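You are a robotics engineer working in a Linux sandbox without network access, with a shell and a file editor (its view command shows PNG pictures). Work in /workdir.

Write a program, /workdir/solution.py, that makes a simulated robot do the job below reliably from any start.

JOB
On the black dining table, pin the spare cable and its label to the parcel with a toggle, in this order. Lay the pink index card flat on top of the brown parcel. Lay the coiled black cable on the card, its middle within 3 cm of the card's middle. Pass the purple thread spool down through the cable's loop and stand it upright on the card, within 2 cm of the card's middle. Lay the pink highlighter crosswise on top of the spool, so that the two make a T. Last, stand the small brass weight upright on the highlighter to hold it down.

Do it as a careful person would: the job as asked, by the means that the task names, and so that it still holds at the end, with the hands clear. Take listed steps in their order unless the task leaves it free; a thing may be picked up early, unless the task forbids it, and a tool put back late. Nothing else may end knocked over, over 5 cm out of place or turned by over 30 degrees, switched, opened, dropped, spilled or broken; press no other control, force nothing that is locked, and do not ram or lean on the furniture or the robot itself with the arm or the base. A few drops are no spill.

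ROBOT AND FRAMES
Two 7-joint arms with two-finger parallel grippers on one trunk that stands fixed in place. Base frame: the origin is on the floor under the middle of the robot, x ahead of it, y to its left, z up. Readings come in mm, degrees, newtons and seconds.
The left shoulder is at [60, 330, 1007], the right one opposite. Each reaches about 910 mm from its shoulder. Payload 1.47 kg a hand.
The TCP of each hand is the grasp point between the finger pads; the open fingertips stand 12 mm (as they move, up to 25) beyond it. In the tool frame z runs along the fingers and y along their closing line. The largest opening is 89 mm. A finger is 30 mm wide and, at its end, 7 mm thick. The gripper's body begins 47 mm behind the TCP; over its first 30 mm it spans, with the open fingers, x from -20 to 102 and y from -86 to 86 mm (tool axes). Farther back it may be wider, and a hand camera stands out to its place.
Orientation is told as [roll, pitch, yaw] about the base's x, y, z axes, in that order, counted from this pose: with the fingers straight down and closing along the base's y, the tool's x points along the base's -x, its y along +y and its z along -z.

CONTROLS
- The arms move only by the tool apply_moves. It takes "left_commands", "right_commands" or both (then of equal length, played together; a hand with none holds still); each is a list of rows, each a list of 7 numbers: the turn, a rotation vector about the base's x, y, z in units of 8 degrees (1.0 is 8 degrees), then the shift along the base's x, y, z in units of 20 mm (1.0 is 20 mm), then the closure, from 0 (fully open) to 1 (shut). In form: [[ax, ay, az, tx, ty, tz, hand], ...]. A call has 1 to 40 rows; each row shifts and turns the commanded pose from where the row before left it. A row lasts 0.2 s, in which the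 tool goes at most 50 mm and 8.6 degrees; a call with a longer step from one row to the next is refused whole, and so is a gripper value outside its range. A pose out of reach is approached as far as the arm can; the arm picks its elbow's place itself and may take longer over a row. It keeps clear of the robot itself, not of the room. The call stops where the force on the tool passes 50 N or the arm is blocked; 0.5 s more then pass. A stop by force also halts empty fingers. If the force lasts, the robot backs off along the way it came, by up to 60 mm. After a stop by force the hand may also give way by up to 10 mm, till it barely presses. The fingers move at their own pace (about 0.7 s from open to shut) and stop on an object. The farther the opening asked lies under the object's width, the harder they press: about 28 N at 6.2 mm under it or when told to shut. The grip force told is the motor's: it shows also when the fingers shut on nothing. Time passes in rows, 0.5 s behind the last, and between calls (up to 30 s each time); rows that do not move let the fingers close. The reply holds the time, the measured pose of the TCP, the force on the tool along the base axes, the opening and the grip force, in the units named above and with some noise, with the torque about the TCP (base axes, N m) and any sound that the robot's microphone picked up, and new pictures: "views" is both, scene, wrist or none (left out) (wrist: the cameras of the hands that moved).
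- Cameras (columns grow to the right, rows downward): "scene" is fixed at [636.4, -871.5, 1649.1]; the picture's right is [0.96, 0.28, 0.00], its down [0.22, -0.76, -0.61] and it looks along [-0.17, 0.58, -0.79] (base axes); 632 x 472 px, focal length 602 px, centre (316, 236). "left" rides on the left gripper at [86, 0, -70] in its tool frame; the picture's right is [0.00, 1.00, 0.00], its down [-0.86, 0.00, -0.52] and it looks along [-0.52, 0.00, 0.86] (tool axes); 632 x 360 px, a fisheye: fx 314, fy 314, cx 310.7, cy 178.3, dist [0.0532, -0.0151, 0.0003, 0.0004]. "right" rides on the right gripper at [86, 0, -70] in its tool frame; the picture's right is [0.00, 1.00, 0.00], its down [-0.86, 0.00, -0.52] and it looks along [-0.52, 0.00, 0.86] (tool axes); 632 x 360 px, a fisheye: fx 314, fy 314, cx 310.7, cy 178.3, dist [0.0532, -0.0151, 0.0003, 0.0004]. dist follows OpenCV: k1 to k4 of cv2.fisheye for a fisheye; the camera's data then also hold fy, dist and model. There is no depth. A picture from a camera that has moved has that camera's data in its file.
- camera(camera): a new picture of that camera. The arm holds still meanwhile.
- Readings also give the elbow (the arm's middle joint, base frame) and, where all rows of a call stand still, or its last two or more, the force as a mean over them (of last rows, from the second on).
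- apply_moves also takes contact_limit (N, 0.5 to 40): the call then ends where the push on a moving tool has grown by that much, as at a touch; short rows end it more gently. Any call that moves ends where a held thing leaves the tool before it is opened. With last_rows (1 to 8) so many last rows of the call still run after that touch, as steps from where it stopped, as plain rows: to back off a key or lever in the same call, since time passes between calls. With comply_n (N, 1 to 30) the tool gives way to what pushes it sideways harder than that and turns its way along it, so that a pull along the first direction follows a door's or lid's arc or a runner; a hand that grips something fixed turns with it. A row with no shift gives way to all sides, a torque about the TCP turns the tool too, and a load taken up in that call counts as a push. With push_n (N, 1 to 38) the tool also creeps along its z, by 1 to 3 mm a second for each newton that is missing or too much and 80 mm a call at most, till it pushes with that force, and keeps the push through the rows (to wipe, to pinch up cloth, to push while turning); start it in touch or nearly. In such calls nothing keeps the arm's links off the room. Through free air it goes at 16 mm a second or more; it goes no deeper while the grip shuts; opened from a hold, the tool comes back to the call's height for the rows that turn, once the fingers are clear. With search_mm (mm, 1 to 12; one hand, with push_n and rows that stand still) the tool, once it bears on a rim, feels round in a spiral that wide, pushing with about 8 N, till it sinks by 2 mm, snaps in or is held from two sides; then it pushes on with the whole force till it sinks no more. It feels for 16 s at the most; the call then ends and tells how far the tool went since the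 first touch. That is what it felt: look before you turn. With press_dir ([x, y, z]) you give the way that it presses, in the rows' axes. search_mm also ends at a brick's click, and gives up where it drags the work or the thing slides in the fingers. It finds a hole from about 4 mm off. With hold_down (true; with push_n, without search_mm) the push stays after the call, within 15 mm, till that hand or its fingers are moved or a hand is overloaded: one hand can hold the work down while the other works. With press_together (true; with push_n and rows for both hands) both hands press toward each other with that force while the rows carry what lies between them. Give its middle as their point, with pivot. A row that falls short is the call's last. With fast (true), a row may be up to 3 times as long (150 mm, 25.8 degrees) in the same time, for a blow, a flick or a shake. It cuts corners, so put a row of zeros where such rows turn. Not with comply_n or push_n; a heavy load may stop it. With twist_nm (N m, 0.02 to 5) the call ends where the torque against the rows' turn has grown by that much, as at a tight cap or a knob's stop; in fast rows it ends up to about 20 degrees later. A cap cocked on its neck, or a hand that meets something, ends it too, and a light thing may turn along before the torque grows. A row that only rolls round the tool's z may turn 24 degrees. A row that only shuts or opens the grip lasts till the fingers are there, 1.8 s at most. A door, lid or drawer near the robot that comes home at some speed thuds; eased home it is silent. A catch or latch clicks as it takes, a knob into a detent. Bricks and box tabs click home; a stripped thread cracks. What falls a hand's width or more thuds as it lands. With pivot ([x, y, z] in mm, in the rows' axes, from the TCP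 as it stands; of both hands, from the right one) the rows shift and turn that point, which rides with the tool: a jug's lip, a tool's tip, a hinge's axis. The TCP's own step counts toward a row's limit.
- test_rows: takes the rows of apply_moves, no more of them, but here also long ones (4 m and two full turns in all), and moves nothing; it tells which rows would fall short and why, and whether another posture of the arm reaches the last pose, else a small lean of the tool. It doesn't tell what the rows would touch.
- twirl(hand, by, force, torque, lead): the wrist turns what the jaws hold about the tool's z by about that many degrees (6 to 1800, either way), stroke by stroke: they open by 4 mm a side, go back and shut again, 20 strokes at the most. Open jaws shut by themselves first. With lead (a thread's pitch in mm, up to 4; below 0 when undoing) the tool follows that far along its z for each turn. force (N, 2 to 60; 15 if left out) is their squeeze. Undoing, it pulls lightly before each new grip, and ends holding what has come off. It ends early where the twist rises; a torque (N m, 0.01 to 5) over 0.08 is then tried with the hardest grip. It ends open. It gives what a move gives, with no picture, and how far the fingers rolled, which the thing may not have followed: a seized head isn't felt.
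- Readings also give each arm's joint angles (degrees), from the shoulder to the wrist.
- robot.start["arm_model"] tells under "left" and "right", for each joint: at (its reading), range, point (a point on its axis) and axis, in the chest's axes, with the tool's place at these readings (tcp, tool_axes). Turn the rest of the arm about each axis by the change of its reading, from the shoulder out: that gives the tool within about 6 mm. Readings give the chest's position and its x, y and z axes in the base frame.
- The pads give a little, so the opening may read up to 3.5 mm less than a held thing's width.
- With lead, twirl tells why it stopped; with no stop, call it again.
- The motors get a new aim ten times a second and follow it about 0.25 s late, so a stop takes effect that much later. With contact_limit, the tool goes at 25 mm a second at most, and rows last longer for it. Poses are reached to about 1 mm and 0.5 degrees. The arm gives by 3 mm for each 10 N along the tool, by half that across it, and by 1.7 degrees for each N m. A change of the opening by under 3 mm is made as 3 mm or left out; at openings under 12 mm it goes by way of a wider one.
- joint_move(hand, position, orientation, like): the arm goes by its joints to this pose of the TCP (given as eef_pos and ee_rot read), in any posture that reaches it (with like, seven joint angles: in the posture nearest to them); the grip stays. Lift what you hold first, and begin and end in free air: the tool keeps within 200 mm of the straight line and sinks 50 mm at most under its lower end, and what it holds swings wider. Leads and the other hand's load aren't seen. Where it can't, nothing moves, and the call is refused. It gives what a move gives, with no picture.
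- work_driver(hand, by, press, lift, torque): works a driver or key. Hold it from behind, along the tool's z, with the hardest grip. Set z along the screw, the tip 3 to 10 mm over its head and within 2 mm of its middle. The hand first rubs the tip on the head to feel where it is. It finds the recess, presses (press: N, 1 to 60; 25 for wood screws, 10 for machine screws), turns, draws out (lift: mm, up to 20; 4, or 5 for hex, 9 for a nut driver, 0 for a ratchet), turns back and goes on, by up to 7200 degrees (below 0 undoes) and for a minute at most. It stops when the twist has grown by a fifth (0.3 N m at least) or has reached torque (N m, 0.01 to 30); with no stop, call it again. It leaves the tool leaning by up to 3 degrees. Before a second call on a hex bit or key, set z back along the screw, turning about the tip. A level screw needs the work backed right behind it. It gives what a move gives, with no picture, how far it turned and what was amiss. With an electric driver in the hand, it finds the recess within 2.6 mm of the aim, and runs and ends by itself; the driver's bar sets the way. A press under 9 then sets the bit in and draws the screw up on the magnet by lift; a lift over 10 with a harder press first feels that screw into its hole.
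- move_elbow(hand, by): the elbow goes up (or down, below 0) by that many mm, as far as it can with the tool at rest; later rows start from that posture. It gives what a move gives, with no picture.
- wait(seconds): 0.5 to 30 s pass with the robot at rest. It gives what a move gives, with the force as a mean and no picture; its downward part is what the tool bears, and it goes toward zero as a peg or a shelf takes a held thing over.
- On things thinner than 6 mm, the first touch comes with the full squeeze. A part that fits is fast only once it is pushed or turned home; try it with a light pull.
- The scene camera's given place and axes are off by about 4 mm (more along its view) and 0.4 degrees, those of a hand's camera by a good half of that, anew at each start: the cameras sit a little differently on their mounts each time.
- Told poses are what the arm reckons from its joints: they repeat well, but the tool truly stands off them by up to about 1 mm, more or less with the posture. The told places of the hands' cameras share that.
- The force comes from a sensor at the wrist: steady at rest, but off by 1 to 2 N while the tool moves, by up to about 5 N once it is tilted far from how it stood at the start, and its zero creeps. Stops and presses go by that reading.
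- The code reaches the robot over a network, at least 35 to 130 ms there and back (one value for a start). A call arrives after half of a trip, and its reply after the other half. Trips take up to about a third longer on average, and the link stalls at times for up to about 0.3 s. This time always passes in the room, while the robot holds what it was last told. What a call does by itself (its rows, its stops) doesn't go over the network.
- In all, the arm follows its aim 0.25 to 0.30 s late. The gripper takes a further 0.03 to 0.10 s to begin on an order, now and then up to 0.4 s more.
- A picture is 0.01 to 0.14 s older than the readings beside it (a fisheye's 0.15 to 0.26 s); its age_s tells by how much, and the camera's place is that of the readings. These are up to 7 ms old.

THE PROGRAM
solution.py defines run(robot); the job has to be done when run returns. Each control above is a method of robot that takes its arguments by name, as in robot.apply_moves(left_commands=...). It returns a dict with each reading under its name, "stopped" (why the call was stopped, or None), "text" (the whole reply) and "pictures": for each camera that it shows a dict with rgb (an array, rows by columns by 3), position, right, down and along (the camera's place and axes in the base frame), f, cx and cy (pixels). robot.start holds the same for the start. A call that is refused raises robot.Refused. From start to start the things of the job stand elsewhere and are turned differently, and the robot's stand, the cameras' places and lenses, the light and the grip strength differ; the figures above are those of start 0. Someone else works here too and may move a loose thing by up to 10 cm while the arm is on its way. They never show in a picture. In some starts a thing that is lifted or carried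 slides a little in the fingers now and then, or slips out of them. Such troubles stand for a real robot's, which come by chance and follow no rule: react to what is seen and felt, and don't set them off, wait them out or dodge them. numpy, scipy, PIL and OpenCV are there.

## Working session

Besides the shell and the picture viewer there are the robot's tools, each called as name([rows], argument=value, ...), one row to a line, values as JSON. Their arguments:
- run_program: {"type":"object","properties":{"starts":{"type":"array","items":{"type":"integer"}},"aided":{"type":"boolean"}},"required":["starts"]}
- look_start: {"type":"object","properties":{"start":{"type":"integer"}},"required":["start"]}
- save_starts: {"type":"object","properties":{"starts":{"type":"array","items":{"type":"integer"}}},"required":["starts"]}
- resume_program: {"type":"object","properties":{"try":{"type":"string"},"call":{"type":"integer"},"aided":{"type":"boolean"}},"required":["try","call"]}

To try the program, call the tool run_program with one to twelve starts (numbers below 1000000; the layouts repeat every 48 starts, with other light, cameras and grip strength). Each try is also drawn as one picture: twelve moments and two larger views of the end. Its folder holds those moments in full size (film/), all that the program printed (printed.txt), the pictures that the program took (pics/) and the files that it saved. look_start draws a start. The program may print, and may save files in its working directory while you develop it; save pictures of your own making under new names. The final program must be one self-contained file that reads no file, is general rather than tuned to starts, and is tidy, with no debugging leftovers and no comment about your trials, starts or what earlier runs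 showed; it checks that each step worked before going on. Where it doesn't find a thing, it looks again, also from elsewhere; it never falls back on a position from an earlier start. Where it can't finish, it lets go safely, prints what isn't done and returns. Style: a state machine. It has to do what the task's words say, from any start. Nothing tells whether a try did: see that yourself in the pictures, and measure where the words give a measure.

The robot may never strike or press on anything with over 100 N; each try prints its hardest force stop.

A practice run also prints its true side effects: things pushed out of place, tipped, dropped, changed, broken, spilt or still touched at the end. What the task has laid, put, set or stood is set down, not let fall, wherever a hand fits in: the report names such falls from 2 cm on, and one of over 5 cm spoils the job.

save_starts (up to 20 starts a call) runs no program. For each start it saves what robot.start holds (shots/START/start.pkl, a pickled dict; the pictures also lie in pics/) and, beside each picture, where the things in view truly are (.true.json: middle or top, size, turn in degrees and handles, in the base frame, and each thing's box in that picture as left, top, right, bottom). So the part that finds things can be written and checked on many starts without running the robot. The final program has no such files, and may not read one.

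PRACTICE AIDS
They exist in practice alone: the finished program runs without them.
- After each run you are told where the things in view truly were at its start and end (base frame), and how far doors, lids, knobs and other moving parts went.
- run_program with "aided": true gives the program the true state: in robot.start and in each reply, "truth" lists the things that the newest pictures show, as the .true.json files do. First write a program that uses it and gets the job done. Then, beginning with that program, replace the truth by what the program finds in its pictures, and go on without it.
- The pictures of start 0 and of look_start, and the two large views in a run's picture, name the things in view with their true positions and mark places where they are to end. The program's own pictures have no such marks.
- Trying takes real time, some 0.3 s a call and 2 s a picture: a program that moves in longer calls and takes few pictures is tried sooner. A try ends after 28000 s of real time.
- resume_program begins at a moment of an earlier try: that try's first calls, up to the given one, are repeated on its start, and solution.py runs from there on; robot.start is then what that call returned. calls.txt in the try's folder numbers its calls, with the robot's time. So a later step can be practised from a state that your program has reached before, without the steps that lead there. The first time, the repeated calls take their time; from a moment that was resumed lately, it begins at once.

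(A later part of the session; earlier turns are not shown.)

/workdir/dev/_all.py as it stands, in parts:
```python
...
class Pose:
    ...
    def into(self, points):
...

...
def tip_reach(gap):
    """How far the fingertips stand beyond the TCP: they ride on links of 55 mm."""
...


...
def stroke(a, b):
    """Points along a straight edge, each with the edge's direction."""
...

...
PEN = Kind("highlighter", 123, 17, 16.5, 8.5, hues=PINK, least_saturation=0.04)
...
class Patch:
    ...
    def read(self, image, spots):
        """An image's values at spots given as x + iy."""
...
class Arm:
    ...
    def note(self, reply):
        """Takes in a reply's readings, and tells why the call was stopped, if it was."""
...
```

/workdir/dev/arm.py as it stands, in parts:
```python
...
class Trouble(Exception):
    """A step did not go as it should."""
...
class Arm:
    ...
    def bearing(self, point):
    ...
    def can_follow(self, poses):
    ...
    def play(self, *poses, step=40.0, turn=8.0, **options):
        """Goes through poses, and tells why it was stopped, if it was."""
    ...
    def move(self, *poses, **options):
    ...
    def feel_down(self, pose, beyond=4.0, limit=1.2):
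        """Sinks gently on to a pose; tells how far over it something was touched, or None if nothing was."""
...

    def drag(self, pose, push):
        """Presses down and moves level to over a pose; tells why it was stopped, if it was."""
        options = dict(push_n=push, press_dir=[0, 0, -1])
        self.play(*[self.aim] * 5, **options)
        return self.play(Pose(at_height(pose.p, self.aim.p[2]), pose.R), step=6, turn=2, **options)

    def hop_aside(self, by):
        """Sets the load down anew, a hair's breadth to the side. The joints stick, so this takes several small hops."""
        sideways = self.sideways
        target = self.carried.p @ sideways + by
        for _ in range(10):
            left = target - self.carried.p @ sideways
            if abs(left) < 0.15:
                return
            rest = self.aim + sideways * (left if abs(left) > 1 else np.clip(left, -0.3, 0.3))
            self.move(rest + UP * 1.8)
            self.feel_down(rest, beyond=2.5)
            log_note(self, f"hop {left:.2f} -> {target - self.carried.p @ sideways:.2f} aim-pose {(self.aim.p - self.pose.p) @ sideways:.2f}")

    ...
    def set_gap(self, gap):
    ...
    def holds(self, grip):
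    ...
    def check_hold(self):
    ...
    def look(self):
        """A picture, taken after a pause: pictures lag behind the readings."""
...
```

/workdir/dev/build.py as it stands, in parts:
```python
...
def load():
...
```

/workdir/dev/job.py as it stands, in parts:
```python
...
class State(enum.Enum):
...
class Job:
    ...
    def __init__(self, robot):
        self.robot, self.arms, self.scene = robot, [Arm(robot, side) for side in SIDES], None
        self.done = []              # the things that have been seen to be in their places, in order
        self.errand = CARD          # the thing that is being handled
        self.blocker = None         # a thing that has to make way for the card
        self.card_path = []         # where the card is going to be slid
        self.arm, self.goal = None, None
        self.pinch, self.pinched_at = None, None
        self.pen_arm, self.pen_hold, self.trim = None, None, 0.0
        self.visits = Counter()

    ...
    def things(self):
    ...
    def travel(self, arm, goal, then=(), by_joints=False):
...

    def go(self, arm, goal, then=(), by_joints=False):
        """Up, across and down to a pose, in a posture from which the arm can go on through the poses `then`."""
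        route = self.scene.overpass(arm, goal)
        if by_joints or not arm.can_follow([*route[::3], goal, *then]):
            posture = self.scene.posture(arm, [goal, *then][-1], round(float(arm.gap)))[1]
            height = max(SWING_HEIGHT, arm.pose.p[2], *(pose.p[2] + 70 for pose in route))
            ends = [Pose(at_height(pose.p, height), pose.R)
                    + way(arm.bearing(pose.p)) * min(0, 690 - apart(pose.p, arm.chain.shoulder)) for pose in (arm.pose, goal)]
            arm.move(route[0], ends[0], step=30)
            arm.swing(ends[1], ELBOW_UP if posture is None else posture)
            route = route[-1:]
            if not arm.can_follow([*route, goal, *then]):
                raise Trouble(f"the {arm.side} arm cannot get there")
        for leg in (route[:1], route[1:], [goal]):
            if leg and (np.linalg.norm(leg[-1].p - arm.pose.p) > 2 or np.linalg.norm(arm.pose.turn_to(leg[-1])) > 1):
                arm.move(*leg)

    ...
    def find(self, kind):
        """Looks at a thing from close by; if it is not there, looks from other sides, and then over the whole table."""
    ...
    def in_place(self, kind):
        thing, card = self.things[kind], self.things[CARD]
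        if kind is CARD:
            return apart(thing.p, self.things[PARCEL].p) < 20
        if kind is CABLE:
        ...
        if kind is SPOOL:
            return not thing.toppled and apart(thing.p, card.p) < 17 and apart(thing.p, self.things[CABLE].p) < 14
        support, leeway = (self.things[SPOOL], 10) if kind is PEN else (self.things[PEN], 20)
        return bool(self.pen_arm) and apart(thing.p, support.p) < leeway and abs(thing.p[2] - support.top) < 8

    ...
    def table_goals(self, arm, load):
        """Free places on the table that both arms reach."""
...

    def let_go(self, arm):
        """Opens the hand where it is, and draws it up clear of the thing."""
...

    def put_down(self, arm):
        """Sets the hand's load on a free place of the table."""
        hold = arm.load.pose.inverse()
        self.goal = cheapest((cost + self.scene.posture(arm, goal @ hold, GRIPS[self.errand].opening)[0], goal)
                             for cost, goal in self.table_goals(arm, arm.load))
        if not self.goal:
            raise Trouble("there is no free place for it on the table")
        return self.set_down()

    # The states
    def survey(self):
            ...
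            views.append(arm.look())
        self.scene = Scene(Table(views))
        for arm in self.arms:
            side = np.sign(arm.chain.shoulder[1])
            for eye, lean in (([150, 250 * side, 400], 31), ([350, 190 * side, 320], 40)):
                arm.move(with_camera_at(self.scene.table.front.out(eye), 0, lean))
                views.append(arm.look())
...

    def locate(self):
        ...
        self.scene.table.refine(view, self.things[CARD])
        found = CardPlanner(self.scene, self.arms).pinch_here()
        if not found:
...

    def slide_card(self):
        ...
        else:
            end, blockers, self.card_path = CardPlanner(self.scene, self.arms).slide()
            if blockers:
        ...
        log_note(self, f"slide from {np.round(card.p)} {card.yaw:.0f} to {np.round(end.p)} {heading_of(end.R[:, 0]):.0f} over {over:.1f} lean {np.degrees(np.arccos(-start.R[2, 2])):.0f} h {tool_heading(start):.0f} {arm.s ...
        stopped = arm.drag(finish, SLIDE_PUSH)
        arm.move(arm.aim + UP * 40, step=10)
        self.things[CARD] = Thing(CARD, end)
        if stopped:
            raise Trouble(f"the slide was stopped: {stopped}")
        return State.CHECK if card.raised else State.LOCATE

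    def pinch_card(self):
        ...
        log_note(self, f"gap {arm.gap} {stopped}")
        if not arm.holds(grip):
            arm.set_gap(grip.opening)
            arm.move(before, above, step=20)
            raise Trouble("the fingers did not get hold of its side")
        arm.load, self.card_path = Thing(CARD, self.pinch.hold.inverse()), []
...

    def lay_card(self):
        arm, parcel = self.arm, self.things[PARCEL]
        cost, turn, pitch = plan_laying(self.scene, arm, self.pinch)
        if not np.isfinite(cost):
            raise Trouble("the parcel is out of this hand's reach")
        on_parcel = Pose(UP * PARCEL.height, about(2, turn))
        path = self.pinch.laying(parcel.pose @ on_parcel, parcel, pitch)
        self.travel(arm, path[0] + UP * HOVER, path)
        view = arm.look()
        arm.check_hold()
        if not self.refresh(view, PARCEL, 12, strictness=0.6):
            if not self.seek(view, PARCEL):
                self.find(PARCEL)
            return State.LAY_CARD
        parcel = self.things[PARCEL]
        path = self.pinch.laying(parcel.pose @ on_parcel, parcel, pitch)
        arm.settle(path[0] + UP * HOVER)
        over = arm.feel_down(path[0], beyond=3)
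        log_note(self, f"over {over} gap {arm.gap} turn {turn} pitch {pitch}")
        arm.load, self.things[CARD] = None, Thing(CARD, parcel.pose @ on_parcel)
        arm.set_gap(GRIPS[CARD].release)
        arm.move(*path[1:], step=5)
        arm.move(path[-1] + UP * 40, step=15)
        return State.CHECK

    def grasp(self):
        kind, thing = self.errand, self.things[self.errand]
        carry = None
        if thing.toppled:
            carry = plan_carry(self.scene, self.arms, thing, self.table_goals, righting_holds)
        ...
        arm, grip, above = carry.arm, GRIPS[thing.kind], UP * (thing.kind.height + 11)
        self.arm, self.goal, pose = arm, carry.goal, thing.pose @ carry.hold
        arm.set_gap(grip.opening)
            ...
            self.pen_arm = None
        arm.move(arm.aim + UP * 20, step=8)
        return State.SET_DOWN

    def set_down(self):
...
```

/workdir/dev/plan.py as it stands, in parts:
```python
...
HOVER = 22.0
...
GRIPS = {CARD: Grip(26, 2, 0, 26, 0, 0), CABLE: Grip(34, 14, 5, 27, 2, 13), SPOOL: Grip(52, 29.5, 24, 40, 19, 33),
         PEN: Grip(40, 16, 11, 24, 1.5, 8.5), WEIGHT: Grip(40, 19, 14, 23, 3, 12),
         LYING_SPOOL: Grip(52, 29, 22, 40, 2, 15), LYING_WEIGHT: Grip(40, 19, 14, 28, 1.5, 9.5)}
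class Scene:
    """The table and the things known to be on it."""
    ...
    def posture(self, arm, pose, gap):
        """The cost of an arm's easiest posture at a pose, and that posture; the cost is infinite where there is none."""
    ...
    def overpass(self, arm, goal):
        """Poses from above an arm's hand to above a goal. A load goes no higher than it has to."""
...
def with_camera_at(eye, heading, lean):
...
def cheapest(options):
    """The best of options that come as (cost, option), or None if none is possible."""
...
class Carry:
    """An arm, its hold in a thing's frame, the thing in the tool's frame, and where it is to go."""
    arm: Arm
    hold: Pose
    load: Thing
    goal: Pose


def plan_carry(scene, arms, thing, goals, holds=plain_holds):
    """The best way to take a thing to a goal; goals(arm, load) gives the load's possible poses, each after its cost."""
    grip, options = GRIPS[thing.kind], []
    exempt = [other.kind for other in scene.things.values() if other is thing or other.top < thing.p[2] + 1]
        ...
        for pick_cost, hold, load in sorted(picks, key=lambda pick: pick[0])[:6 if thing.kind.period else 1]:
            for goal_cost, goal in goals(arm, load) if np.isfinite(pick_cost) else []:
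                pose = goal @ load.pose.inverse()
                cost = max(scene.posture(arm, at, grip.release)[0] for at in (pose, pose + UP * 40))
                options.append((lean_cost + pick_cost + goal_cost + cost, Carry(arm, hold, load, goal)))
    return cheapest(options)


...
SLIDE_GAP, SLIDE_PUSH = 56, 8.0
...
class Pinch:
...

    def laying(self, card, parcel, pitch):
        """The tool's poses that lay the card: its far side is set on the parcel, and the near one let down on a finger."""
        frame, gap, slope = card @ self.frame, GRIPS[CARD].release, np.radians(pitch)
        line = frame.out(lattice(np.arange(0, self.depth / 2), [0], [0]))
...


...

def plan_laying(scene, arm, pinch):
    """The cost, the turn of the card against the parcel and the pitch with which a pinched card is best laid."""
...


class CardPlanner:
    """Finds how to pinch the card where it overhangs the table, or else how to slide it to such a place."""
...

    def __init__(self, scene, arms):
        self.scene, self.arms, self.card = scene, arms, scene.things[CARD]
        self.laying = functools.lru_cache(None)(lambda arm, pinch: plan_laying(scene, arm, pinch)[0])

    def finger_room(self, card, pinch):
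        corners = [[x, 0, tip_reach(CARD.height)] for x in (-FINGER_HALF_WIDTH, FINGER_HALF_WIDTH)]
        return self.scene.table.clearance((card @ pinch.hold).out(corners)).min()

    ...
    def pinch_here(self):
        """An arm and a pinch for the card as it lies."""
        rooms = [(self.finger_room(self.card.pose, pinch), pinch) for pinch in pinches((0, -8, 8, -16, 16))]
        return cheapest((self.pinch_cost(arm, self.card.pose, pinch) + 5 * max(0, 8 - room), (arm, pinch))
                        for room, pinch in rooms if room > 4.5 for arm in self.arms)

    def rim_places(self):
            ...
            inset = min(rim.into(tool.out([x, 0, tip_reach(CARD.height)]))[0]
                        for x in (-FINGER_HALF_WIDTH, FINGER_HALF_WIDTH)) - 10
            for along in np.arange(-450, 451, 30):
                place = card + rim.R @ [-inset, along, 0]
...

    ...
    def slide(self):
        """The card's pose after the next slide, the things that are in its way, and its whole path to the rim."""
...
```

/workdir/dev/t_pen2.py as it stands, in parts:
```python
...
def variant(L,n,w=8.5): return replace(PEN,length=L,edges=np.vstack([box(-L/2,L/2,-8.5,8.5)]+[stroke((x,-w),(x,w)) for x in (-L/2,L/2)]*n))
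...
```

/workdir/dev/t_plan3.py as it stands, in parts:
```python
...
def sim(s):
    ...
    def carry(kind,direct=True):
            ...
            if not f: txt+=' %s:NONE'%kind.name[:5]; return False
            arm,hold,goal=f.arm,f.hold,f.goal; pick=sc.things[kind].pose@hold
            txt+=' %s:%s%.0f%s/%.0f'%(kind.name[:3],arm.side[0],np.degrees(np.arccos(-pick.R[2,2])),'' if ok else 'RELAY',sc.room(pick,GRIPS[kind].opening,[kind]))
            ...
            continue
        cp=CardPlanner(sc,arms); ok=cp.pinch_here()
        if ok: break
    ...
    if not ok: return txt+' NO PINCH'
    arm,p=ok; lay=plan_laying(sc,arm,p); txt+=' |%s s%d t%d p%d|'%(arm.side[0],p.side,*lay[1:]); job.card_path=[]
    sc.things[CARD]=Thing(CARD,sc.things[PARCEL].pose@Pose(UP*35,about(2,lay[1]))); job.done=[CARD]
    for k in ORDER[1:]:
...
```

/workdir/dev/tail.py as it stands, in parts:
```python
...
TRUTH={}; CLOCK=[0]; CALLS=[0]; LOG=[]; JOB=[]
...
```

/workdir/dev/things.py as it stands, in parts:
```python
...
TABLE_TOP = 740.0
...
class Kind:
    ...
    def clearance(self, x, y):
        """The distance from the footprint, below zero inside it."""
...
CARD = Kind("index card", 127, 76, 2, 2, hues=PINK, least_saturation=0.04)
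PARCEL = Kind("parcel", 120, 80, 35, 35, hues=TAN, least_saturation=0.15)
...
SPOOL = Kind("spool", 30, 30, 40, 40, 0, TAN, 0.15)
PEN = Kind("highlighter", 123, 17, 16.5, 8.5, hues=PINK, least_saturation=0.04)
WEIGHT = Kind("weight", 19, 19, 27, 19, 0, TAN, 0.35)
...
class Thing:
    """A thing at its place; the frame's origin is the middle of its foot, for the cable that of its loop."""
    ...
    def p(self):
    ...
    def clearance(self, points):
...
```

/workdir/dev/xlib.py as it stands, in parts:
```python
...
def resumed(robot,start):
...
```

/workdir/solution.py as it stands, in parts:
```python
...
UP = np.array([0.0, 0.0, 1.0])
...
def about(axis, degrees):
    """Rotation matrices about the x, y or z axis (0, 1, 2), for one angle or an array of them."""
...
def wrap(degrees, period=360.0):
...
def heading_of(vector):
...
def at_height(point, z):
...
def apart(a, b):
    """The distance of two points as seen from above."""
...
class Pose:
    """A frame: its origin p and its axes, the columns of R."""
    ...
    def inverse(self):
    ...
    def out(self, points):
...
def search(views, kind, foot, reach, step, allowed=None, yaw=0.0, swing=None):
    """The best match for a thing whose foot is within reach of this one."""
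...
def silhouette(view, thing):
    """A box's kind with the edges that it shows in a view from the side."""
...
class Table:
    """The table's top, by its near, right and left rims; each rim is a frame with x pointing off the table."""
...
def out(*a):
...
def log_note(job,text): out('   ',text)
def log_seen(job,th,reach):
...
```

View /workdir/view/a.png

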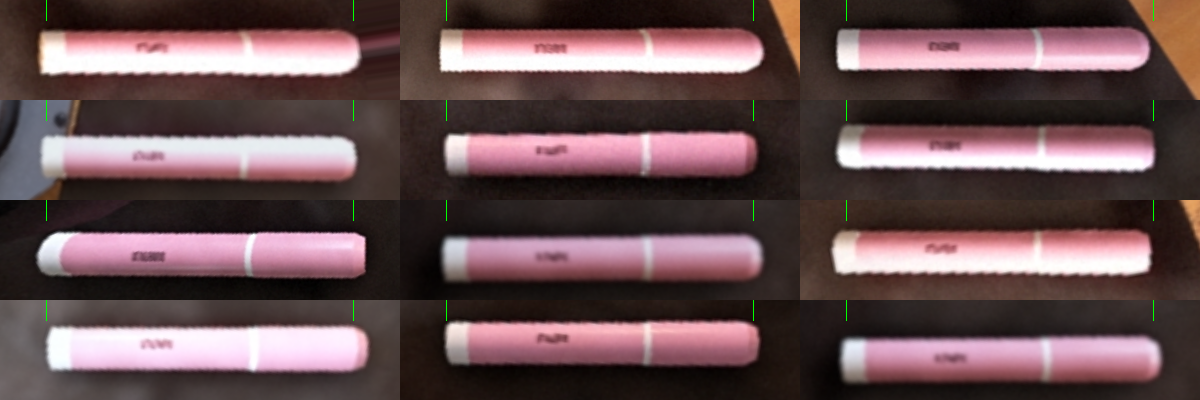

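```bash
cd /workdir/dev; python3 - <<'E'
t=open('t_pen2.py').read()
a=t.index("V={"); b=t.index("\n",a)
t=t[:a]+'''def spread(xs,w=6): return replace(PEN,edges=np.vstack([stroke((-60,y),(60,y)) for y in (-8.5,8.5)]+[stroke((s*x,-w),(s*x,w)) for x in xs for s in (-1,1)]))
V={'old':PEN,'127x0':variant(127,0),'127x2':variant(127,2,6),'128x2':variant(128,2,6),'sp':spread((62,63.5,65)),'sp2':spread((62.5,64,64,65.5)),'sp3':spread((63,64.5))}'''+t[b:]
open('t_pen2.py','w').write(t)
E
python3 t_pen2.py
```

```text
old 28 [-3, 0, -3, -5, -3, 0, 0, -1, 0, 0, 0, 6, 4, -1, -1, -5, -2, -3, 1, -3, 0, 3, -2, -5, -2, -6, -5, -5] sd 2.8 m 0.78
127x0 28 [0, -1, 0, -6, -2, 2, -1, 0, 1, 0, -2, 4, 2, -3, 1, -2, -3, -1, 3, -4, 1, 2, 0, -2, 0, -3, -4, -3] sd 2.3 m 0.76
127x2 28 [0, -1, 0, -6, -2, 2, -1, 0, 1, 0, -2, 4, 3, -3, 1, -2, -3, -1, 3, -3, 1, 2, 0, -2, 0, -3, -4, -4] sd 2.3 m 0.71
128x2 28 [0, -2, 0, -6, -1, 2, -1, 0, 2, 1, -2, 4, 2, -3, 1, -2, -3, 0, 3, -1, 2, 1, 0, -2, 0, -4, -3, -3] sd 2.3 m 0.70
sp 28 [0, -1, 0, -5, -3, 2, -1, 0, 0, 0, -2, 4, 2, -3, 0, -2, -3, 0, 3, -2, 1, 1, 0, -2, 0, -3, -4, -4] sd 2.2 m 0.72
sp2 28 [0, -2, 0, -6, -2, 2, -1, 0, 1, 0, -2, 4, 2, -4, 1, -2, -3, 0, 3, -1, 1, 1, 0, -2, 0, -4, -3, -3] sd 2.2 m 0.70
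sp3 28 [0, -2, 0, -6, -2, 2, -1, 0, 1, 0, -2, 4, 2, -3, 1, -2, -3, 0, 3, 0, 1, 1, 0, -2, -1, -4, -4, -3] sd 2.2 m 0.77
```

```bash
cd /workdir/dev; python3 - <<'E'
def sub(f,*pairs):
    s=open(f).read()
    for a,b in zip(pairs[::2],pairs[1::2]):
        assert s.count(a)==1,(f,s.count(a),a)
        s=s.replace(a,b)
    open(f,'w').write(s)
open('ed.py','w').write('''def sub(f,*pairs):
    f='/workdir/dev/'+f; s=open(f).read()
    for a,b in zip(pairs[::2],pairs[1::2]):
        assert s.count(a)==1,(f,s.count(a),a)
        s=s.replace(a,b)
    open(f,'w').write(s)
def between(f,a,b,new):
    f='/workdir/dev/'+f; s=open(f).read(); i=s.index(a); j=s.index(b,i+1) if b else len(s)
    open(f,'w').write(s[:i]+new+s[j:])
''')
from ed import *
sub('things.py','"highlighter", 123,','"highlighter", 127,')
between('arm.py','    def drag(','    def hop_aside','''    def drag(self, pose, push):
        """Presses down, moves level to over a pose and lifts off; tells why it was stopped, if it was."""
        options = dict(push_n=push, press_dir=[0, 0, -1])
        self.play(*[self.aim] * 5, **options)
        stopped = self.play(Pose(at_height(pose.p, self.aim.p[2]), pose.R), step=6, turn=2, **options)
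        clear = self.aim + UP * 40
        if self.play(clear, step=10):  # lifting off may be felt as a loss of what the fingers were pressing on
            self.move(clear, step=10)
        return stopped

''')
between('plan.py','def plan_laying(','class CardPlanner','''def plan_layings(scene, arm, pinch):
    """The ways to lay a pinched card, the best one first: the cost, the card's pose on the parcel, and the pitch."""
    parcel, options = scene.things[PARCEL], []
    for turn, pitch in itertools.product(range(0, 360, 30), (45, 36)):
        aside = abs(wrap(parcel.yaw + turn + 90 * pinch.side - arm.bearing(parcel.p)))
        if aside < 100:
            on_parcel = Pose(UP * PARCEL.height, about(2, turn))
            touch, *_, away = pinch.laying(on_parcel, parcel, pitch)
            askew = 0 if turn % 180 == 0 else 40 if turn % 90 == 0 else 70
            cost = scene.cost(arm, [touch + UP * HOVER, away], GRIPS[CARD].release, [CARD, PARCEL])
            options.append((cost + askew + aside / 4 + 45 - pitch, on_parcel, pitch))
    return sorted((option for option in options if np.isfinite(option[0])), key=lambda option: option[0])


''')
sub('plan.py','''    def laying(self, card, parcel, pitch):''','''    def laying(self, on_parcel, parcel, pitch):''',
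'frame, gap, slope = card @ self.frame, GRIPS','frame, gap, slope = parcel.pose @ on_parcel @ self.frame, GRIPS',
'''    def __init__(self, scene, arms):
        self.scene, self.arms, self.card = scene, arms, scene.things[CARD]
        self.laying = functools.lru_cache(None)(lambda arm, pinch: plan_laying(scene, arm, pinch)[0])
''','''    def __init__(self, scene, arms, finger_margin):
        self.scene, self.arms, self.card, self.margin = scene, arms, scene.things[CARD], finger_margin
        self.laying = functools.lru_cache(None)(
            lambda arm, pinch: next((cost for cost, *_ in plan_layings(scene, arm, pinch)), np.inf))
''',
'''        return self.scene.table.clearance((card @ pinch.hold).out(corners)).min()''','''        return self.scene.table.clearance((card @ pinch.hold).out(corners)).min() - self.margin''',
'''+ 5 * max(0, 8 - room), (arm, pinch))
                        for room, pinch in rooms if room > 4.5 for''','''+ 5 * max(0, 3.5 - room), (arm, pinch))
                        for room, pinch in rooms if room > 0 for''',
'FINGER_HALF_WIDTH)) - 10\n','FINGER_HALF_WIDTH)) - self.margin - 5.5\n',
'''    """An arm, its hold in a thing's frame, the thing in the tool's frame, and where it is to go."""
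    arm: Arm
    hold: Pose
    load: Thing
    goal: Pose
''','''    """An arm, its hold in a thing's frame, the thing in the tool's frame, and the goals that it can be taken to."""
    arm: Arm
    hold: Pose
    load: Thing
    goals: list
''',
'''            for goal_cost, goal in goals(arm, load) if np.isfinite(pick_cost) else []:
                pose = goal @ load.pose.inverse()
                cost = max(scene.posture(arm, at, grip.release)[0] for at in (pose, pose + UP * 40))
                options.append((lean_cost + pick_cost + goal_cost + cost, Carry(arm, hold, load, goal)))
    return cheapest(options)
''','''            ranked = ranked_goals(scene, arm, load, goals) if np.isfinite(pick_cost) else []
            if ranked:
                options.append((lean_cost + pick_cost + ranked[0][0], Carry(arm, hold, load, [goal for _, goal in ranked])))
    return cheapest(options)
''',
'''def plan_carry(scene, arms, thing, goals, holds=plain_holds):
    """The best way to take a thing to a goal; goals(arm, load) gives the load's possible poses, each after its cost."""
''','''def ranked_goals(scene, arm, load, goals):
    """Of the (cost, pose) that goals(arm, load) gives those in reach, with the cost of the posture, the best one first."""
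    options = []
    for cost, goal in goals(arm, load):
        pose = goal @ load.pose.inverse()
        options.append((cost + max(scene.posture(arm, at, GRIPS[load.kind].release)[0] for at in (pose, pose + UP * 40)), goal))
    return sorted((option for option in options if np.isfinite(option[0])), key=lambda option: option[0])


def plan_carry(scene, arms, thing, goals, holds=plain_holds):
    """The best way to take a thing to one of its goals."""
''')
sub('job.py','''        self.pinch, self.pinched_at = None, None
''','''        self.pinch, self.pinched_at, self.finger_margin = None, None, 4.5
''',
'''    def go(self, arm, goal, then=(), by_joints=False):''','''    def gets_to(self, arm, goal, then):
        """Whether an arm gets to a pose, and on through the poses `then`, without a change of its posture."""
        return arm.can_follow([*self.scene.overpass(arm, goal)[::3], goal, *then])

    def go(self, arm, goal, then=(), by_joints=False):''',
'if by_joints or not arm.can_follow([*route[::3], goal, *then]):','if by_joints or not self.gets_to(arm, goal, then):',
'''        hold = arm.load.pose.inverse()
        self.goal = cheapest((cost + self.scene.posture(arm, goal @ hold, GRIPS[self.errand].opening)[0], goal)
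                             for cost, goal in self.table_goals(arm, arm.load))
        if not self.goal:
            raise Trouble("there is no free place for it on the table")
        return self.set_down()
''','''        goals = [goal for _, goal in ranked_goals(self.scene, arm, arm.load, self.table_goals)]
        if not goals:
            raise Trouble("there is no free place for it on the table")
        self.choose_goal(arm, goals)
        return self.set_down()
''',
'''    def let_go(self, arm):''','''    def choose_goal(self, arm, goals):
        """Takes the first of these goals that spares the load a swing high through the air."""
        hold = arm.load.pose.inverse()
        self.goal = next((goal for goal in goals[:8] if self.gets_to(arm, goal @ hold + UP * HOVER, [goal @ hold])), goals[0])

    def let_go(self, arm):''',
'''        self.scene = Scene(Table(views))
''','''        self.scene = Scene(Table(views))
        near_rim = np.array([self.scene.table.front.p[0], 0, TABLE_TOP])
''',
'with_camera_at(self.scene.table.front.out(eye), 0, lean)','with_camera_at(near_rim + eye, 0, lean)',
'found = CardPlanner(self.scene, self.arms).pinch_here()','found = CardPlanner(self.scene, self.arms, self.finger_margin).pinch_here()',
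'CardPlanner(self.scene, self.arms).slide()','CardPlanner(self.scene, self.arms, self.finger_margin).slide()',
'''        stopped = arm.drag(finish, SLIDE_PUSH)
        arm.move(arm.aim + UP * 40, step=10)
        self.things[CARD] = Thing(CARD, end)
        if stopped:
''','''        stopped = arm.drag(finish, SLIDE_PUSH)
        self.things[CARD] = Thing(CARD, Pose(at_height((arm.pose @ hold.inverse()).p, end.p[2]), end.R))
        if stopped:
''',
'''        if not arm.holds(grip):
            arm.set_gap(grip.opening)
''','''        if not arm.holds(grip):
            self.finger_margin = min(self.finger_margin + 5, 20)
            arm.set_gap(grip.opening)
''',
'self.arm, self.goal, pose = arm, carry.goal, thing.pose','self.arm, self.goal, pose = arm, carry.goals[0], thing.pose',
'''        arm.move(arm.aim + UP * 20, step=8)
''','''        arm.move(arm.aim + UP * 20, step=8)
        self.choose_goal(arm, carry.goals)
''',
'(self.things[SPOOL], 10)','(self.things[SPOOL], 12)')
between('job.py','    def lay_card(self):','    def grasp(self):','''    def lay_card(self):
        arm, parcel, hover = self.arm, self.things[PARCEL], UP * 2 * HOVER
        layings = [(self.pinch.laying(on_parcel, parcel, pitch), on_parcel, pitch)
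                   for _, on_parcel, pitch in plan_layings(self.scene, arm, self.pinch)]
        if not layings:
            raise Trouble("the parcel is out of this hand's reach")
        path, on_parcel, pitch = next((laying for laying in layings if self.gets_to(arm, laying[0][0] + hover, laying[0])), layings[0])
        self.travel(arm, path[0] + hover, path)
        view = arm.look()
        arm.check_hold()
        seen = search([view], silhouette(view, parcel), parcel.p, 110, 1.5, yaw=parcel.yaw, swing=40)
        log_seen(self, Thing(PARCEL, seen.pose, seen.match), 110)
        if seen.match < 0.28:
            self.find(PARCEL)
            return State.LAY_CARD
        self.things[PARCEL] = Thing(PARCEL, seen.pose)
        if apart(seen.p, parcel.p) > 10 or abs(wrap(seen.yaw - parcel.yaw)) > 10:
            return State.LAY_CARD
        path = self.pinch.laying(on_parcel, self.things[PARCEL], pitch)
        arm.move(path[0] + hover, step=10)
        over = arm.feel_down(path[0], beyond=3)
        log_note(self, f"over {over} gap {arm.gap} turn {heading_of(on_parcel.R[:, 0]):.0f} pitch {pitch}")
        arm.load, self.things[CARD] = None, Thing(CARD, seen.pose @ on_parcel)
        arm.set_gap(GRIPS[CARD].release)
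        arm.move(*path[1:], step=5)
        arm.move(path[-1] + UP * 40, step=15)
        return State.CHECK

''')
t=open('t_plan3.py').read()
t=t.replace("f.arm,f.hold,f.goal;","f.arm,f.hold,f.goals[0];").replace("CardPlanner(sc,arms)","CardPlanner(sc,arms,4.5)").replace("lay=plan_laying(sc,arm,p); txt+=' |%s s%d t%d p%d|'%(arm.side[0],p.side,*lay[1:])","lay=plan_layings(sc,arm,p)[0]; txt+=' |%s s%d o%d p%d|'%(arm.side[0],p.side,p.offset,lay[2])").replace("@Pose(UP*35,about(2,lay[1]))","@lay[1]")
open('t_plan3.py','w').write(t)
t=open('t_right.py').read().replace("c.goal@","c.goals[0]@").replace("c.goal)","c.goals[0])"); open('t_right.py','w').write(t)
E
python3 -c "import build; build.load()"; (python3 t_plan3.py $(seq 0 23) > /tmp/p3a.txt 2>&1 & sleep 2; python3 t_plan3.py $(seq 24 47) > /tmp/p3b.txt 2>&1; wait); cat /tmp/p3a.txt /tmp/p3b.txt > /tmp/p3.txt; grep -c . /tmp/p3.txt; grep -E "NONE|STUCK|NO PINCH|Error|no place" /tmp/p3.txt; grep -o " o-\?[0-9]*" /tmp/p3.txt | sort | uniq -c | tr '\n' ' '; cd ..; python3 dev/build.py tail; python3 -m pyflakes solution.py
```

```text
48
      2  o-18      13  o-43       3  o-9      15  o0       5  o18       8  o43       2  o9 1696 lines
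python3.13: No module named pyflakes
```

run_program(starts=[0,7,8,9,11,12], aided=true)

```text
start 0: the program ran to its end; ended at 469 s after 353 calls; force stops 1, the hardest at 50 N; side effects: none; picture: runs/023_start0/film.png
truly, at the start (base frame, mm): index card middle [679.0, -446.0, 741.0], turned 168.0 degrees; small parcel middle [782.0, -39.0, 757.0], turned -29.0 degrees; coiled cable middle [655.0, 211.0, 747.0], turned -90.0 degrees; thread spool middle [685.0, -155.0, 760.0], turned -113.0 degrees; highlighter middle [568.0, -199.0, 748.0], turned -155.0 degrees; brass weight middle [680.0, -383.0, 753.0], turned 156.0 degrees
truly, at the end (base frame, mm): index card middle [778.0, -34.0, 776.0], turned -119.0 degrees; small parcel middle [782.0, -39.0, 757.0], turned -29.0 degrees; coiled cable middle [770.0, -46.0, 784.0], turned -116.0 degrees; thread spool middle [780.0, -29.0, 797.0], turned -105.0 degrees; highlighter middle [781.0, -27.0, 825.0], turned -157.0 degrees; brass weight middle [780.0, -28.0, 846.0], turned 174.0 degrees
truly, parts that move: reading lamp switch slides from 0 (shut) to 4 (open) mm: -0 at the start, -0 to -0 on the way, -0 at the end
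index card: the slide was stopped: stopped in row 8 (right hand): the force on the tool passed its limit at 50 N (the readings are from after the stop); the commanded pose is now the measured one
weight: the right arm was stopped: stopped in row 3 (right hand): the held thing left the tool; the commanded pose is now the measured one
All five things are in place.

start 7: the program ran to its end; ended at 369 s after 256 calls; force stops 0; side effects: none; picture: runs/023_start7/film.png
truly, at the start (base frame, mm): index card middle [540.0, -416.0, 741.0], turned -115.0 degrees; small parcel middle [647.0, -219.0, 757.0], turned 159.0 degrees; coiled cable middle [807.0, 93.0, 747.0], turned -90.0 degrees; thread spool middle [577.0, -35.0, 760.0], turned 167.0 degrees; highlighter middle [473.0, 232.0, 748.0], turned -74.0 degrees; brass weight middle [691.0, -394.0, 753.0], turned 2.0 degrees; marker pen middle [901.0, 40.0, 749.0], turned -90.0 degrees
truly, at the end (base frame, mm): index card middle [649.0, -223.0, 776.0], turned 159.0 degrees; small parcel middle [647.0, -219.0, 757.0], turned 159.0 degrees; coiled cable middle [641.0, -234.0, 784.0], turned -117.0 degrees; thread spool middle [654.0, -220.0, 797.0], turned 149.0 degrees; highlighter middle [658.0, -218.0, 825.0], turned -173.0 degrees; brass weight middle [657.0, -218.0, 846.0], turned 9.0 degrees
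truly, parts that move: reading lamp switch slides from 0 (shut) to 4 (open) mm: -0 at the start, -0 to -0 on the way, -0 at the end
index card: the fingers did not get hold of its side
All five things are in place.

start 8: the program ran to its end; ended at 404 s after 279 calls; force stops 0; side effects: none; picture: runs/023_start8/film.png
truly, at the start (base frame, mm): index card middle [536.0, -302.0, 741.0], turned 103.0 degrees; small parcel middle [828.0, -86.0, 757.0], turned -95.0 degrees; coiled cable middle [711.0, 205.0, 747.0], turned -90.0 degrees; thread spool middle [737.0, -159.0, 760.0], turned 112.0 degrees; highlighter middle [534.0, 165.0, 748.0], turned 110.0 degrees; brass weight middle [756.0, -379.0, 753.0], turned -155.0 degrees
truly, at the end (base frame, mm): index card middle [833.0, -84.0, 776.0], turned 75.0 degrees; small parcel middle [828.0, -86.0, 757.0], turned -95.0 degrees; coiled cable middle [826.0, -96.0, 784.0], turned -116.0 degrees; thread spool middle [835.0, -79.0, 797.0], turned 115.0 degrees; highlighter middle [835.0, -80.0, 825.0], turned 18.0 degrees; brass weight middle [837.0, -79.0, 846.0], turned -137.0 degrees
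truly, parts that move: reading lamp switch slides from 0 (shut) to 4 (open) mm: -0 at the start, -0 to -0 on the way, -0 at the end
All five things are in place.

start 9: the program ran to its end; ended at 387 s after 280 calls; force stops 0; side effects: none; picture: runs/023_start9/film.png
truly, at the start (base frame, mm): index card middle [683.0, -245.0, 741.0], turned 91.0 degrees; small parcel middle [732.0, -55.0, 757.0], turned -102.0 degrees; coiled cable middle [777.0, 154.0, 747.0], turned -90.0 degrees; thread spool middle [739.0, -200.0, 760.0], turned 174.0 degrees; highlighter middle [535.0, 175.0, 748.0], turned -73.0 degrees; brass weight middle [845.0, -120.0, 753.0], turned 52.0 degrees
truly, at the end (base frame, mm): index card middle [732.0, -48.0, 776.0], turned 76.0 degrees; small parcel middle [732.0, -55.0, 757.0], turned -102.0 degrees; coiled cable middle [729.0, -62.0, 784.0], turned -105.0 degrees; thread spool middle [732.0, -42.0, 797.0], turned -156.0 degrees; highlighter middle [735.0, -42.0, 825.0], turned -29.0 degrees; brass weight middle [735.0, -41.0, 846.0], turned 68.0 degrees
truly, parts that move: reading lamp head turns from -50 (shut) to 0 (open) degrees: 0 at the start, 0 to 0 on the way, 0 at the end; reading lamp switch slides from 0 (shut) to 4 (open) mm: -0 at the start, -0 to -0 on the way, -0 at the end
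index card: the fingers did not get hold of its side
index card: the slide was stopped: stopped in row 3 (right hand): the held thing left the tool; the commanded pose is now the measured one
All five things are in place.

start 11: the program ran to its end; ended at 411 s after 300 calls; force stops 0; side effects: none; picture: runs/023_start11/film.png
truly, at the start (base frame, mm): index card middle [713.0, -162.0, 741.0], turned -114.0 degrees; small parcel middle [746.0, 10.0, 757.0], turned 10.0 degrees; coiled cable middle [667.0, 185.0, 747.0], turned -90.0 degrees; thread spool middle [522.0, 37.0, 760.0], turned 50.0 degrees; highlighter middle [529.0, 226.0, 748.0], turned 77.0 degrees; brass weight middle [842.0, 91.0, 753.0], turned 22.0 degrees
truly, at the end (base frame, mm): index card middle [751.0, 12.0, 776.0], turned -171.0 degrees; small parcel middle [746.0, 10.0, 757.0], turned 10.0 degrees; coiled cable middle [747.0, -3.0, 784.0], turned -99.0 degrees; thread spool middle [752.0, 14.0, 797.0], turned 50.0 degrees; highlighter middle [754.0, 16.0, 825.0], turned 27.0 degrees; brass weight middle [754.0, 17.0, 846.0], turned 33.0 degrees
truly, parts that move: reading lamp switch slides from 0 (shut) to 4 (open) mm: -0 at the start, -0 to -0 on the way, -0 at the end
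All five things are in place.

start 12: the program ran to its end; ended at 381 s after 268 calls; force stops 0; side effects: none; picture: runs/023_start12/film.png
truly, at the start (base frame, mm): index card middle [615.0, -310.0, 741.0], turned -107.0 degrees; small parcel middle [851.0, -151.0, 757.0], turned 1.0 degrees; coiled cable middle [726.0, 218.0, 747.0], turned -90.0 degrees; thread spool middle [560.0, -42.0, 760.0], turned 22.0 degrees; highlighter middle [458.0, 210.0, 748.0], turned 96.0 degrees; brass weight middle [570.0, -194.0, 753.0], turned 88.0 degrees
truly, at the end (base frame, mm): index card middle [858.0, -153.0, 776.0], turned -179.0 degrees; small parcel middle [851.0, -151.0, 757.0], turned 1.0 degrees; coiled cable middle [846.0, -160.0, 784.0], turned -135.0 degrees; thread spool middle [862.0, -146.0, 797.0], turned 5.0 degrees; highlighter middle [864.0, -146.0, 825.0], turned 13.0 degrees; brass weight middle [864.0, -146.0, 846.0], turned 87.0 degrees
truly, parts that move: reading lamp switch slides from 0 (shut) to 4 (open) mm: -0 at the start, -0 to -0 on the way, -0 at the end; reading lamp head turns from -50 (shut) to 0 (open) degrees: 0 at the start, 0 to 0 on the way, 0 at the end
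All five things are in place.
```

```bash
cd /workdir
cd runs; grep -B8 -A8 "50 N" 023_start0/log.txt | cut -c1-200 | head -30; for s in 7 9; do echo == $s; grep -B14 -A3 "did not get hold" 023_start$s/log.txt | cut -c1-170; done
```

```text
    seen index card r14 m0.92 [ 682. -446.  740.] -12 err [ 2.8 -0.5] -0.3
    seen weight r14 m0.76 [ 683. -384.  740.] 0 err [ 2.6 -1.4] 0.0
    rim 1 1.5 3.66
SLIDE_CARD index card  t=63 call 33
      pic 40 right
    seen index card r10 m0.59 [ 681. -447.  740.] -13 err [ 2.1 -1.1] -0.5
    slide from [ 682. -446.  740.] -12 to [ 539. -494.  740.] 3 over -0.1 lean 8 h -22 right
      T index card [653.0, -454.0, 741.0] yaw 171.0 tilt 0 [740.0, 742.0]
      stop: stopped in row 8 (right hand): the force on the tool passed its limit at 50 N (the readings are from after the stop); the commanded pose is now the measured one
!! index card: the slide was stopped: stopped in row 8 (right hand): the force on the tool passed its limit at 50 N (the readings are from after the stop); the commanded pose is now the measured one
RECOVER index card  t=81 call 45
CHECK index card  t=84 call 47
    done 0 card-parcel 435
LOCATE index card  t=84 call 47
      pic 52 right
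    seen index card r14 m0.83 [ 656. -454.  740.] -9 err [ 2.9 -0.1] -0.1
    seen weight r14 m0.77 [ 682. -385.  740.] 0 err [ 2.3 -1.6] 0.0
    rim 1 0.0 3.59
== 7
    slide from [ 539. -415.  740.] 65 to [ 542. -493.  740.] 65 over 0.0 lean 8 h -14 right
      T index card [546.0, -492.0, 741.0] yaw -114.0 tilt 0 [740.0, 742.0]
LOCATE index card  t=82 call 44
      pic 49 right
    seen index card r14 m0.82 [ 545. -490.  740.] 66 err [-0.6  1.7] -0.5
    rim 0 0.0 1.27
    rim 1 -1.0 0.92
PINCH_CARD index card  t=86 call 49
    right Pinch(side=0, offset=0.0, roll=90, skew=0)
      swing to [-72.4, 46.4, 19.7, 88.3, 56.6, 106.0, -43.4]
      pic 56 right
    seen index card r10 m0.86 [ 545. -495.  740.] 66 err [-1.5 -3.4] -0.5
      T index card [550.0, -438.0, 741.0] yaw -116.0 tilt 0 [740.0, 742.0]
    gap 0.0 None
!! index card: the fingers did not get hold of its side
RECOVER index card  t=105 call 61
CHECK index card  t=108 call 63
    done 0 card-parcel 240
== 9
    seen index card r10 m0.70 [ 682. -243.  740.] -90 err [-1.4  1.8] -0.9
    slide from [ 682. -243.  740.] -89 to [ 521. -377.  740.] -89 over 0.0 lean 8 h 17 right
      T index card [524.0, -376.0, 741.0] yaw 91.0 tilt 0 [740.0, 742.0]
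LOCATE index card  t=116 call 71
      pic 76 right
    seen index card r14 m0.90 [ 523. -374.  740.] -89 err [-0.5  2.4] -0.3
    rim 0 -5.0 0.85
    rim 1 2.5 0.04
PINCH_CARD index card  t=120 call 76
    right Pinch(side=2, offset=18.0, roll=90, skew=0)
      swing to [-58.8, 49.9, 19.7, 81.7, 47.7, 116.2, -43.8]
      pic 83 right
    seen index card r10 m0.74 [ 523. -375.  740.] -89 err [-1.4  1.4] -0.1
    gap 25.9 stopped in row 10 (right hand): the force on the tool changed by as much as was asked; the commanded pose now lies on the row's line, as far along as the too
!! index card: the fingers did not get hold of its side
RECOVER index card  t=136 call 87
CHECK index card  t=139 call 89
    done 0 card-parcel 382
```

```bash
cd /workdir/runs; for d in 023_*; do echo == $d; grep -E "^SLIDE|slide from|T index|rim |swing" $d/log.txt | cut -c1-130 | grep -v "^SLIDE" | sed -n 3,16p | sed 's/  */ /g; s/tilt 0 \[740.0, 742.0\]//' | tr '\n' ';'; echo; grep -E "miss|same|lean -?[0-9.]+ *$|camera error|stance" $d/log.txt | sed 's/  */ /g' | tr '\n' ';'; echo; done
```

```text
== 023_start0
 rim 1 1.5 3.66; slide from [ 682. -446. 740.] -12 to [ 539. -494. 740.] 3 over -0.1 lean 8 h -22 right; T index card [653.0, -454.0, 741.0] yaw 171.0 ; rim 1 0.0 3.59; slide from [ 656. -454. 740.] -9 to [ 538. -494. 740.] 6 over -0.2 lean 8 h -22 right; T index card [544.0, -485.0, 741.0] yaw -175.0 ; rim 0 -0.5 1.57; rim 1 1.0 0.00; slide from [ 547. -486. 740.] 5 to [ 539. -486. 740.] 5 over -0.1 lean 8 h -18 right; T index card [539.0, -485.0, 741.0] yaw -175.0 ; rim 0 0.0 1.54; rim 1 0.0 0.02; swing to [-47.4, -11.7, -5.9, 167.7, 118.9, 76.6, 110.3]; T index card [772.0, -59.0, 868.0] yaw -119.0 tilt 45 [822.0, 913.0];
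 camera error 0.22; miss 2.12 true 1.4; miss 0.80 true 0.5; miss 0.67 true 1.4; miss -0.53 true -0.8; miss -0.80 true -0.8; miss -0.48 true -1.3; same 0.87 0.72;
== 023_start11
 slide from [ 714. -162. 740.] 66 to [ 720. -372. 740.] 66 over -0.1 lean 8 h 5 right; T index card [722.0, -362.0, 741.0] yaw -113.0 ; rim 1 0.5 1.66; slide from [ 723. -360. 740.] 67 to [ 694. -388. 740.] 67 over 0.1 lean 8 h -4 right; T index card [693.0, -389.0, 741.0] yaw -113.0 ; rim 1 0.0 3.36; swing to [-56.0, 51.7, 24.6, 81.2, 64.7, 90.8, -37.8]; T index card [749.0, 10.0, 866.0] yaw -170.0 tilt 44 [821.0, 911.0]; T index card [742.0, 10.0, 813.0] yaw -170.0 tilt 38 [774.0, 853.0]; T index card [751.0, 12.0, 776.0] yaw -171.0 tilt 0 [775.0, 777.0]; swing to [27.1, 26.9, -1.1, 91.7, 0.8, 36.6, -0.4];
 camera error -0.20; miss -0.70 true 0.0; miss 0.22 true 0.9; same 0.89 0.89;
== 023_start12
 slide from [ 614. -311. 740.] 74 to [ 627. -434. 740.] 74 over -0.1 lean 8 h -4 right; T index card [617.0, -310.0, 741.0] yaw -107.0 ; T index card [631.0, -425.0, 741.0] yaw -105.0 ; rim 1 1.0 0.74; slide from [ 630. -425. 740.] 75 to [ 601. -435. 740.] 75 over -0.1 lean 8 h -10 right; T index card [604.0, -434.0, 741.0] yaw -105.0 ; rim 1 0.0 0.54; swing to [-64.4, 55.6, 26.4, 75.1, 53.4, 104.4, -35.8]; T index card [604.0, -434.0, 745.0] yaw -105.0 tilt 5 [738.0, 752.0]; T index card [852.0, -153.0, 866.0] yaw -179.0 tilt 42 [823.0, 909.0]; T index card [847.0, -153.0, 813.0] yaw -179.0 tilt 38 [774.0, 853.0]; T index card [857.0, -153.0, 776.0] yaw -179.0 tilt 0 [775.0, 777.0]; T index card [857.0, -153.0, 777.0] yaw -179.0 tilt 3 [775.0, 780.0];
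 camera error 0.13; miss 0.08 true 0.1; same 0.85 0.82;
== 023_start7
 rim 0 -1.5 5.23; rim 1 1.5 5.15; slide from [ 539. -415. 740.] 65 to [ 542. -493. 740.] 65 over 0.0 lean 8 h -14 right; T index card [546.0, -492.0, 741.0] yaw -114.0 ; rim 0 0.0 1.27; rim 1 -1.0 0.92; swing to [-72.4, 46.4, 19.7, 88.3, 56.6, 106.0, -43.4]; T index card [550.0, -438.0, 741.0] yaw -116.0 ; rim 0 0.0 0.72; rim 1 0.5 6.01; slide from [ 549. -437. 740.] 64 to [ 551. -493. 740.] 64 over 0.1 lean 8 h -15 right; T index card [555.0, -493.0, 741.0] yaw -115.0 ; rim 0 -0.5 1.34; rim 1 0.0 0.98;
 camera error 0.28; miss -0.17 true -0.0; same 0.89 0.89;
== 023_start8
 rim 0 -2.5 9.04; slide from [ 536. -303. 740.] -77 to [ 518. -304. 740.] -47 over 0.1 lean 8 h -12 right; T index card [530.0, -303.0, 741.0] yaw 108.0 ; rim 0 0.0 7.48; slide from [ 529. -304. 740.] -72 to [ 518. -304. 740.] -42 over 0.1 lean 8 h -12 right; T index card [527.0, -302.0, 741.0] yaw 111.0 ; rim 0 0.0 7.29; slide from [ 526. -303. 740.] -69 to [ 518. -304. 740.] -39 over -0.1 lean 8 h -12 right; rim 0 0.0 7.33; slide from [ 525. -303. 740.] -67 to [ 518. -334. 740.] -52 over -0.2 lean 8 h -6 right; T index card [520.0, -330.0, 741.0] yaw 128.0 ; rim 0 0.0 6.92; swing to [-59.1, -2.8, 12.8, 158.4, 88.7, 91.2, 114.5]; T index card [823.0, -89.0, 841.0] yaw 85.0 tilt 36 [818.0, 864.0];
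 camera error 1.48; miss 0.23 true 0.3; same 0.84 0.84;
== 023_start9
 slide from [ 682. -243. 740.] -89 to [ 521. -377. 740.] -89 over 0.0 lean 8 h 17 right; T index card [524.0, -376.0, 741.0] yaw 91.0 ; rim 0 -5.0 0.85; rim 1 2.5 0.04; swing to [-58.8, 49.9, 19.7, 81.7, 47.7, 116.2, -43.8]; rim 0 0.0 0.87; rim 1 2.0 0.37; slide from [ 523. -374. 740.] -89 to [ 523. -384. 740.] -89 over -0.2 lean 8 h -6 right; T index card [525.0, -381.0, 741.0] yaw 91.0 ; rim 0 0.0 0.88; rim 1 0.0 0.13; swing to [-57.9, 50.6, 18.2, 79.8, 48.4, 117.7, -43.6]; T index card [732.0, -58.0, 867.0] yaw 78.0 tilt 44 [822.0, 912.0]; T index card [730.0, -58.0, 815.0] yaw 77.0 tilt 39 [774.0, 855.0];
 camera error -2.05; miss 0.15 true 0.1; same 0.89 0.88;
```

```bash
cd /workdir/runs; grep -A40 "^BALANCE" 023_start0/log.txt | grep -v pic | cut -c1-120 | sed 's/  */ /g' | tr '\n' ';'; echo; grep -B12 "^BALANCE" 023_start0/log.txt | cut -c1-150; ls 023_start0/pics | grep png | sed -n 9,22p | tr '\n' ' '; sed -n 38,46p 023_start0/calls.txt
cd ..; cat > dev/x2.py <<'E'
def run(robot):
    job=resumed(robot,0); arm=job.arms[1]; r=job.robot; arm.closure=1-56/89
    card=job.things[CARD]; hold=card.pose.inverse()@arm.pose
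    out(arm.pose.p,card.pose.into(arm.pose.out([[-15,s*y,tip_reach(56)] for s in (-1,1) for y in (28,35)])))
    fin=Pose(card.p+[-149,-50,0],about(2,19)@card.pose.R)@hold
    rows=arm.rows([Pose(at_height(fin.p,arm.aim.p[2]),fin.R)],6,2); o=r.wait(seconds=.5); out(o['right_ft_force'],len(rows))
    for i in range(0,12,2):
        o=r.apply_moves(right_commands=rows[i:i+2],push_n=8,press_dir=[0,0,-1]); arm.note(o); r.camera(camera='scene')
        out(o['right_eef_pos'],o['right_ee_rot'],o['right_ft_force'],o['right_finger_gap'],o['stopped'],TRUTH[CARD]['centre'],TRUTH[CARD]['yaw'])
        if o['stopped']: break
    r.camera(camera='right')
E
python3 dev/build.py tail xlib x2
```

```text
BALANCE weight t=374 call 271; miss 2.12 true 1.4; hop 2.12 -> -0.07 aim-pose 1.23; T highlighter [781.0, -28.0, 825.0] yaw -157.0 tilt 4 [816.0, 835.0]; miss 0.80 true 0.5; T highlighter [781.0, -28.0, 825.0] yaw -157.0 tilt 0 [816.0, 834.0]; hop 0.80 -> 0.94 aim-pose 1.52; hop 0.94 -> -0.08 aim-pose 0.80; T highlighter [781.0, -28.0, 825.0] yaw -157.0 tilt 4 [816.0, 835.0]; miss 0.67 true 1.4; T highlighter [781.0, -28.0, 825.0] yaw -157.0 tilt 0 [816.0, 834.0]; hop 0.67 -> 1.04 aim-pose 0.00; hop 1.04 -> -0.19 aim-pose -0.19; hop -0.19 -> -0.60 aim-pose -0.79; hop -0.60 -> -0.05 aim-pose -0.49; miss -0.53 true -0.8; hop -0.53 -> 0.43 aim-pose -0.38; hop 0.43 -> -0.47 aim-pose -0.98; hop -0.47 -> 0.64 aim-pose -0.17; hop 0.64 -> -0.63 aim-pose -1.14; hop -0.63 -> 0.38 aim-pose -0.43; hop 0.38 -> -0.79 aim-pose -1.30; hop -0.79 -> 0.30 aim-pose -0.51; hop 0.30 -> 0.13 aim-pose -0.33; miss -0.80 true -0.8; hop -0.80 -> -0.92 aim-pose -0.55; hop -0.92 -> -0.87 aim-pose -0.80; hop -0.87 -> -0.80 aim-pose -1.03; hop -0.80 -> 0.32 aim-pose -0.22; hop 0.32 -> -0.56 aim-pose -0.80; hop -0.56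 -> 0.38 aim-pose -0.15; hop 0.38 -> -1.18 aim-pose -1.41; hop -1.18 -> 0.66 aim-pose -0.76; hop 0.66 -> 0.72 aim-pose -0.39; hop 0.72 -> -0.09 aim-pose -0.90; T highlighter [782.0, -27.0, 825.0] yaw -157.0 tilt 4 [816.0, 835.0];
      pic 251 right
    seen weight r14 m0.78 [ 675. -390.  740.] -0 err [ 2.3 -0. ] 0.0
GRASP weight  t=346 call 251
      pic 257 right
    seen weight r10 m0.79 [ 675. -390.  740.] -0 err [ 2.1 -0.1] 0.0
    gap 19.2 err [-0.1 -0.6  0.3] lean 31 heading -0 right to [783. -28. 834.]
SET_DOWN weight  t=357 call 261
      pic 265 right
    held off [-2.6  0.6 -0.3] tilt 0
      pic 267 right
    follow 0.42 [-0.1 -0.2  0. ] 0.1
    over -0.6999900944272213 err [-0.07  0.95 -0.7 ]
BALANCE weight  t=374 call 271
027_right.png 036_right.png 042_right.png 050_right.png 066_right.png 074_right.png 088_right.png 096_right.png 107_right.png 115_right.png 130_right.png 145_right.png 150_right.png 159_left.png 38 69.9 s apply_moves
39 71.0 s wait
40 71.0 s camera
41 72.0 s apply_moves
42 75.6 s apply_moves
43 77.2 s apply_moves
44 79.2 s apply_moves
45 80.7 s apply_moves
46 82.2 s wait
1728 lines
```

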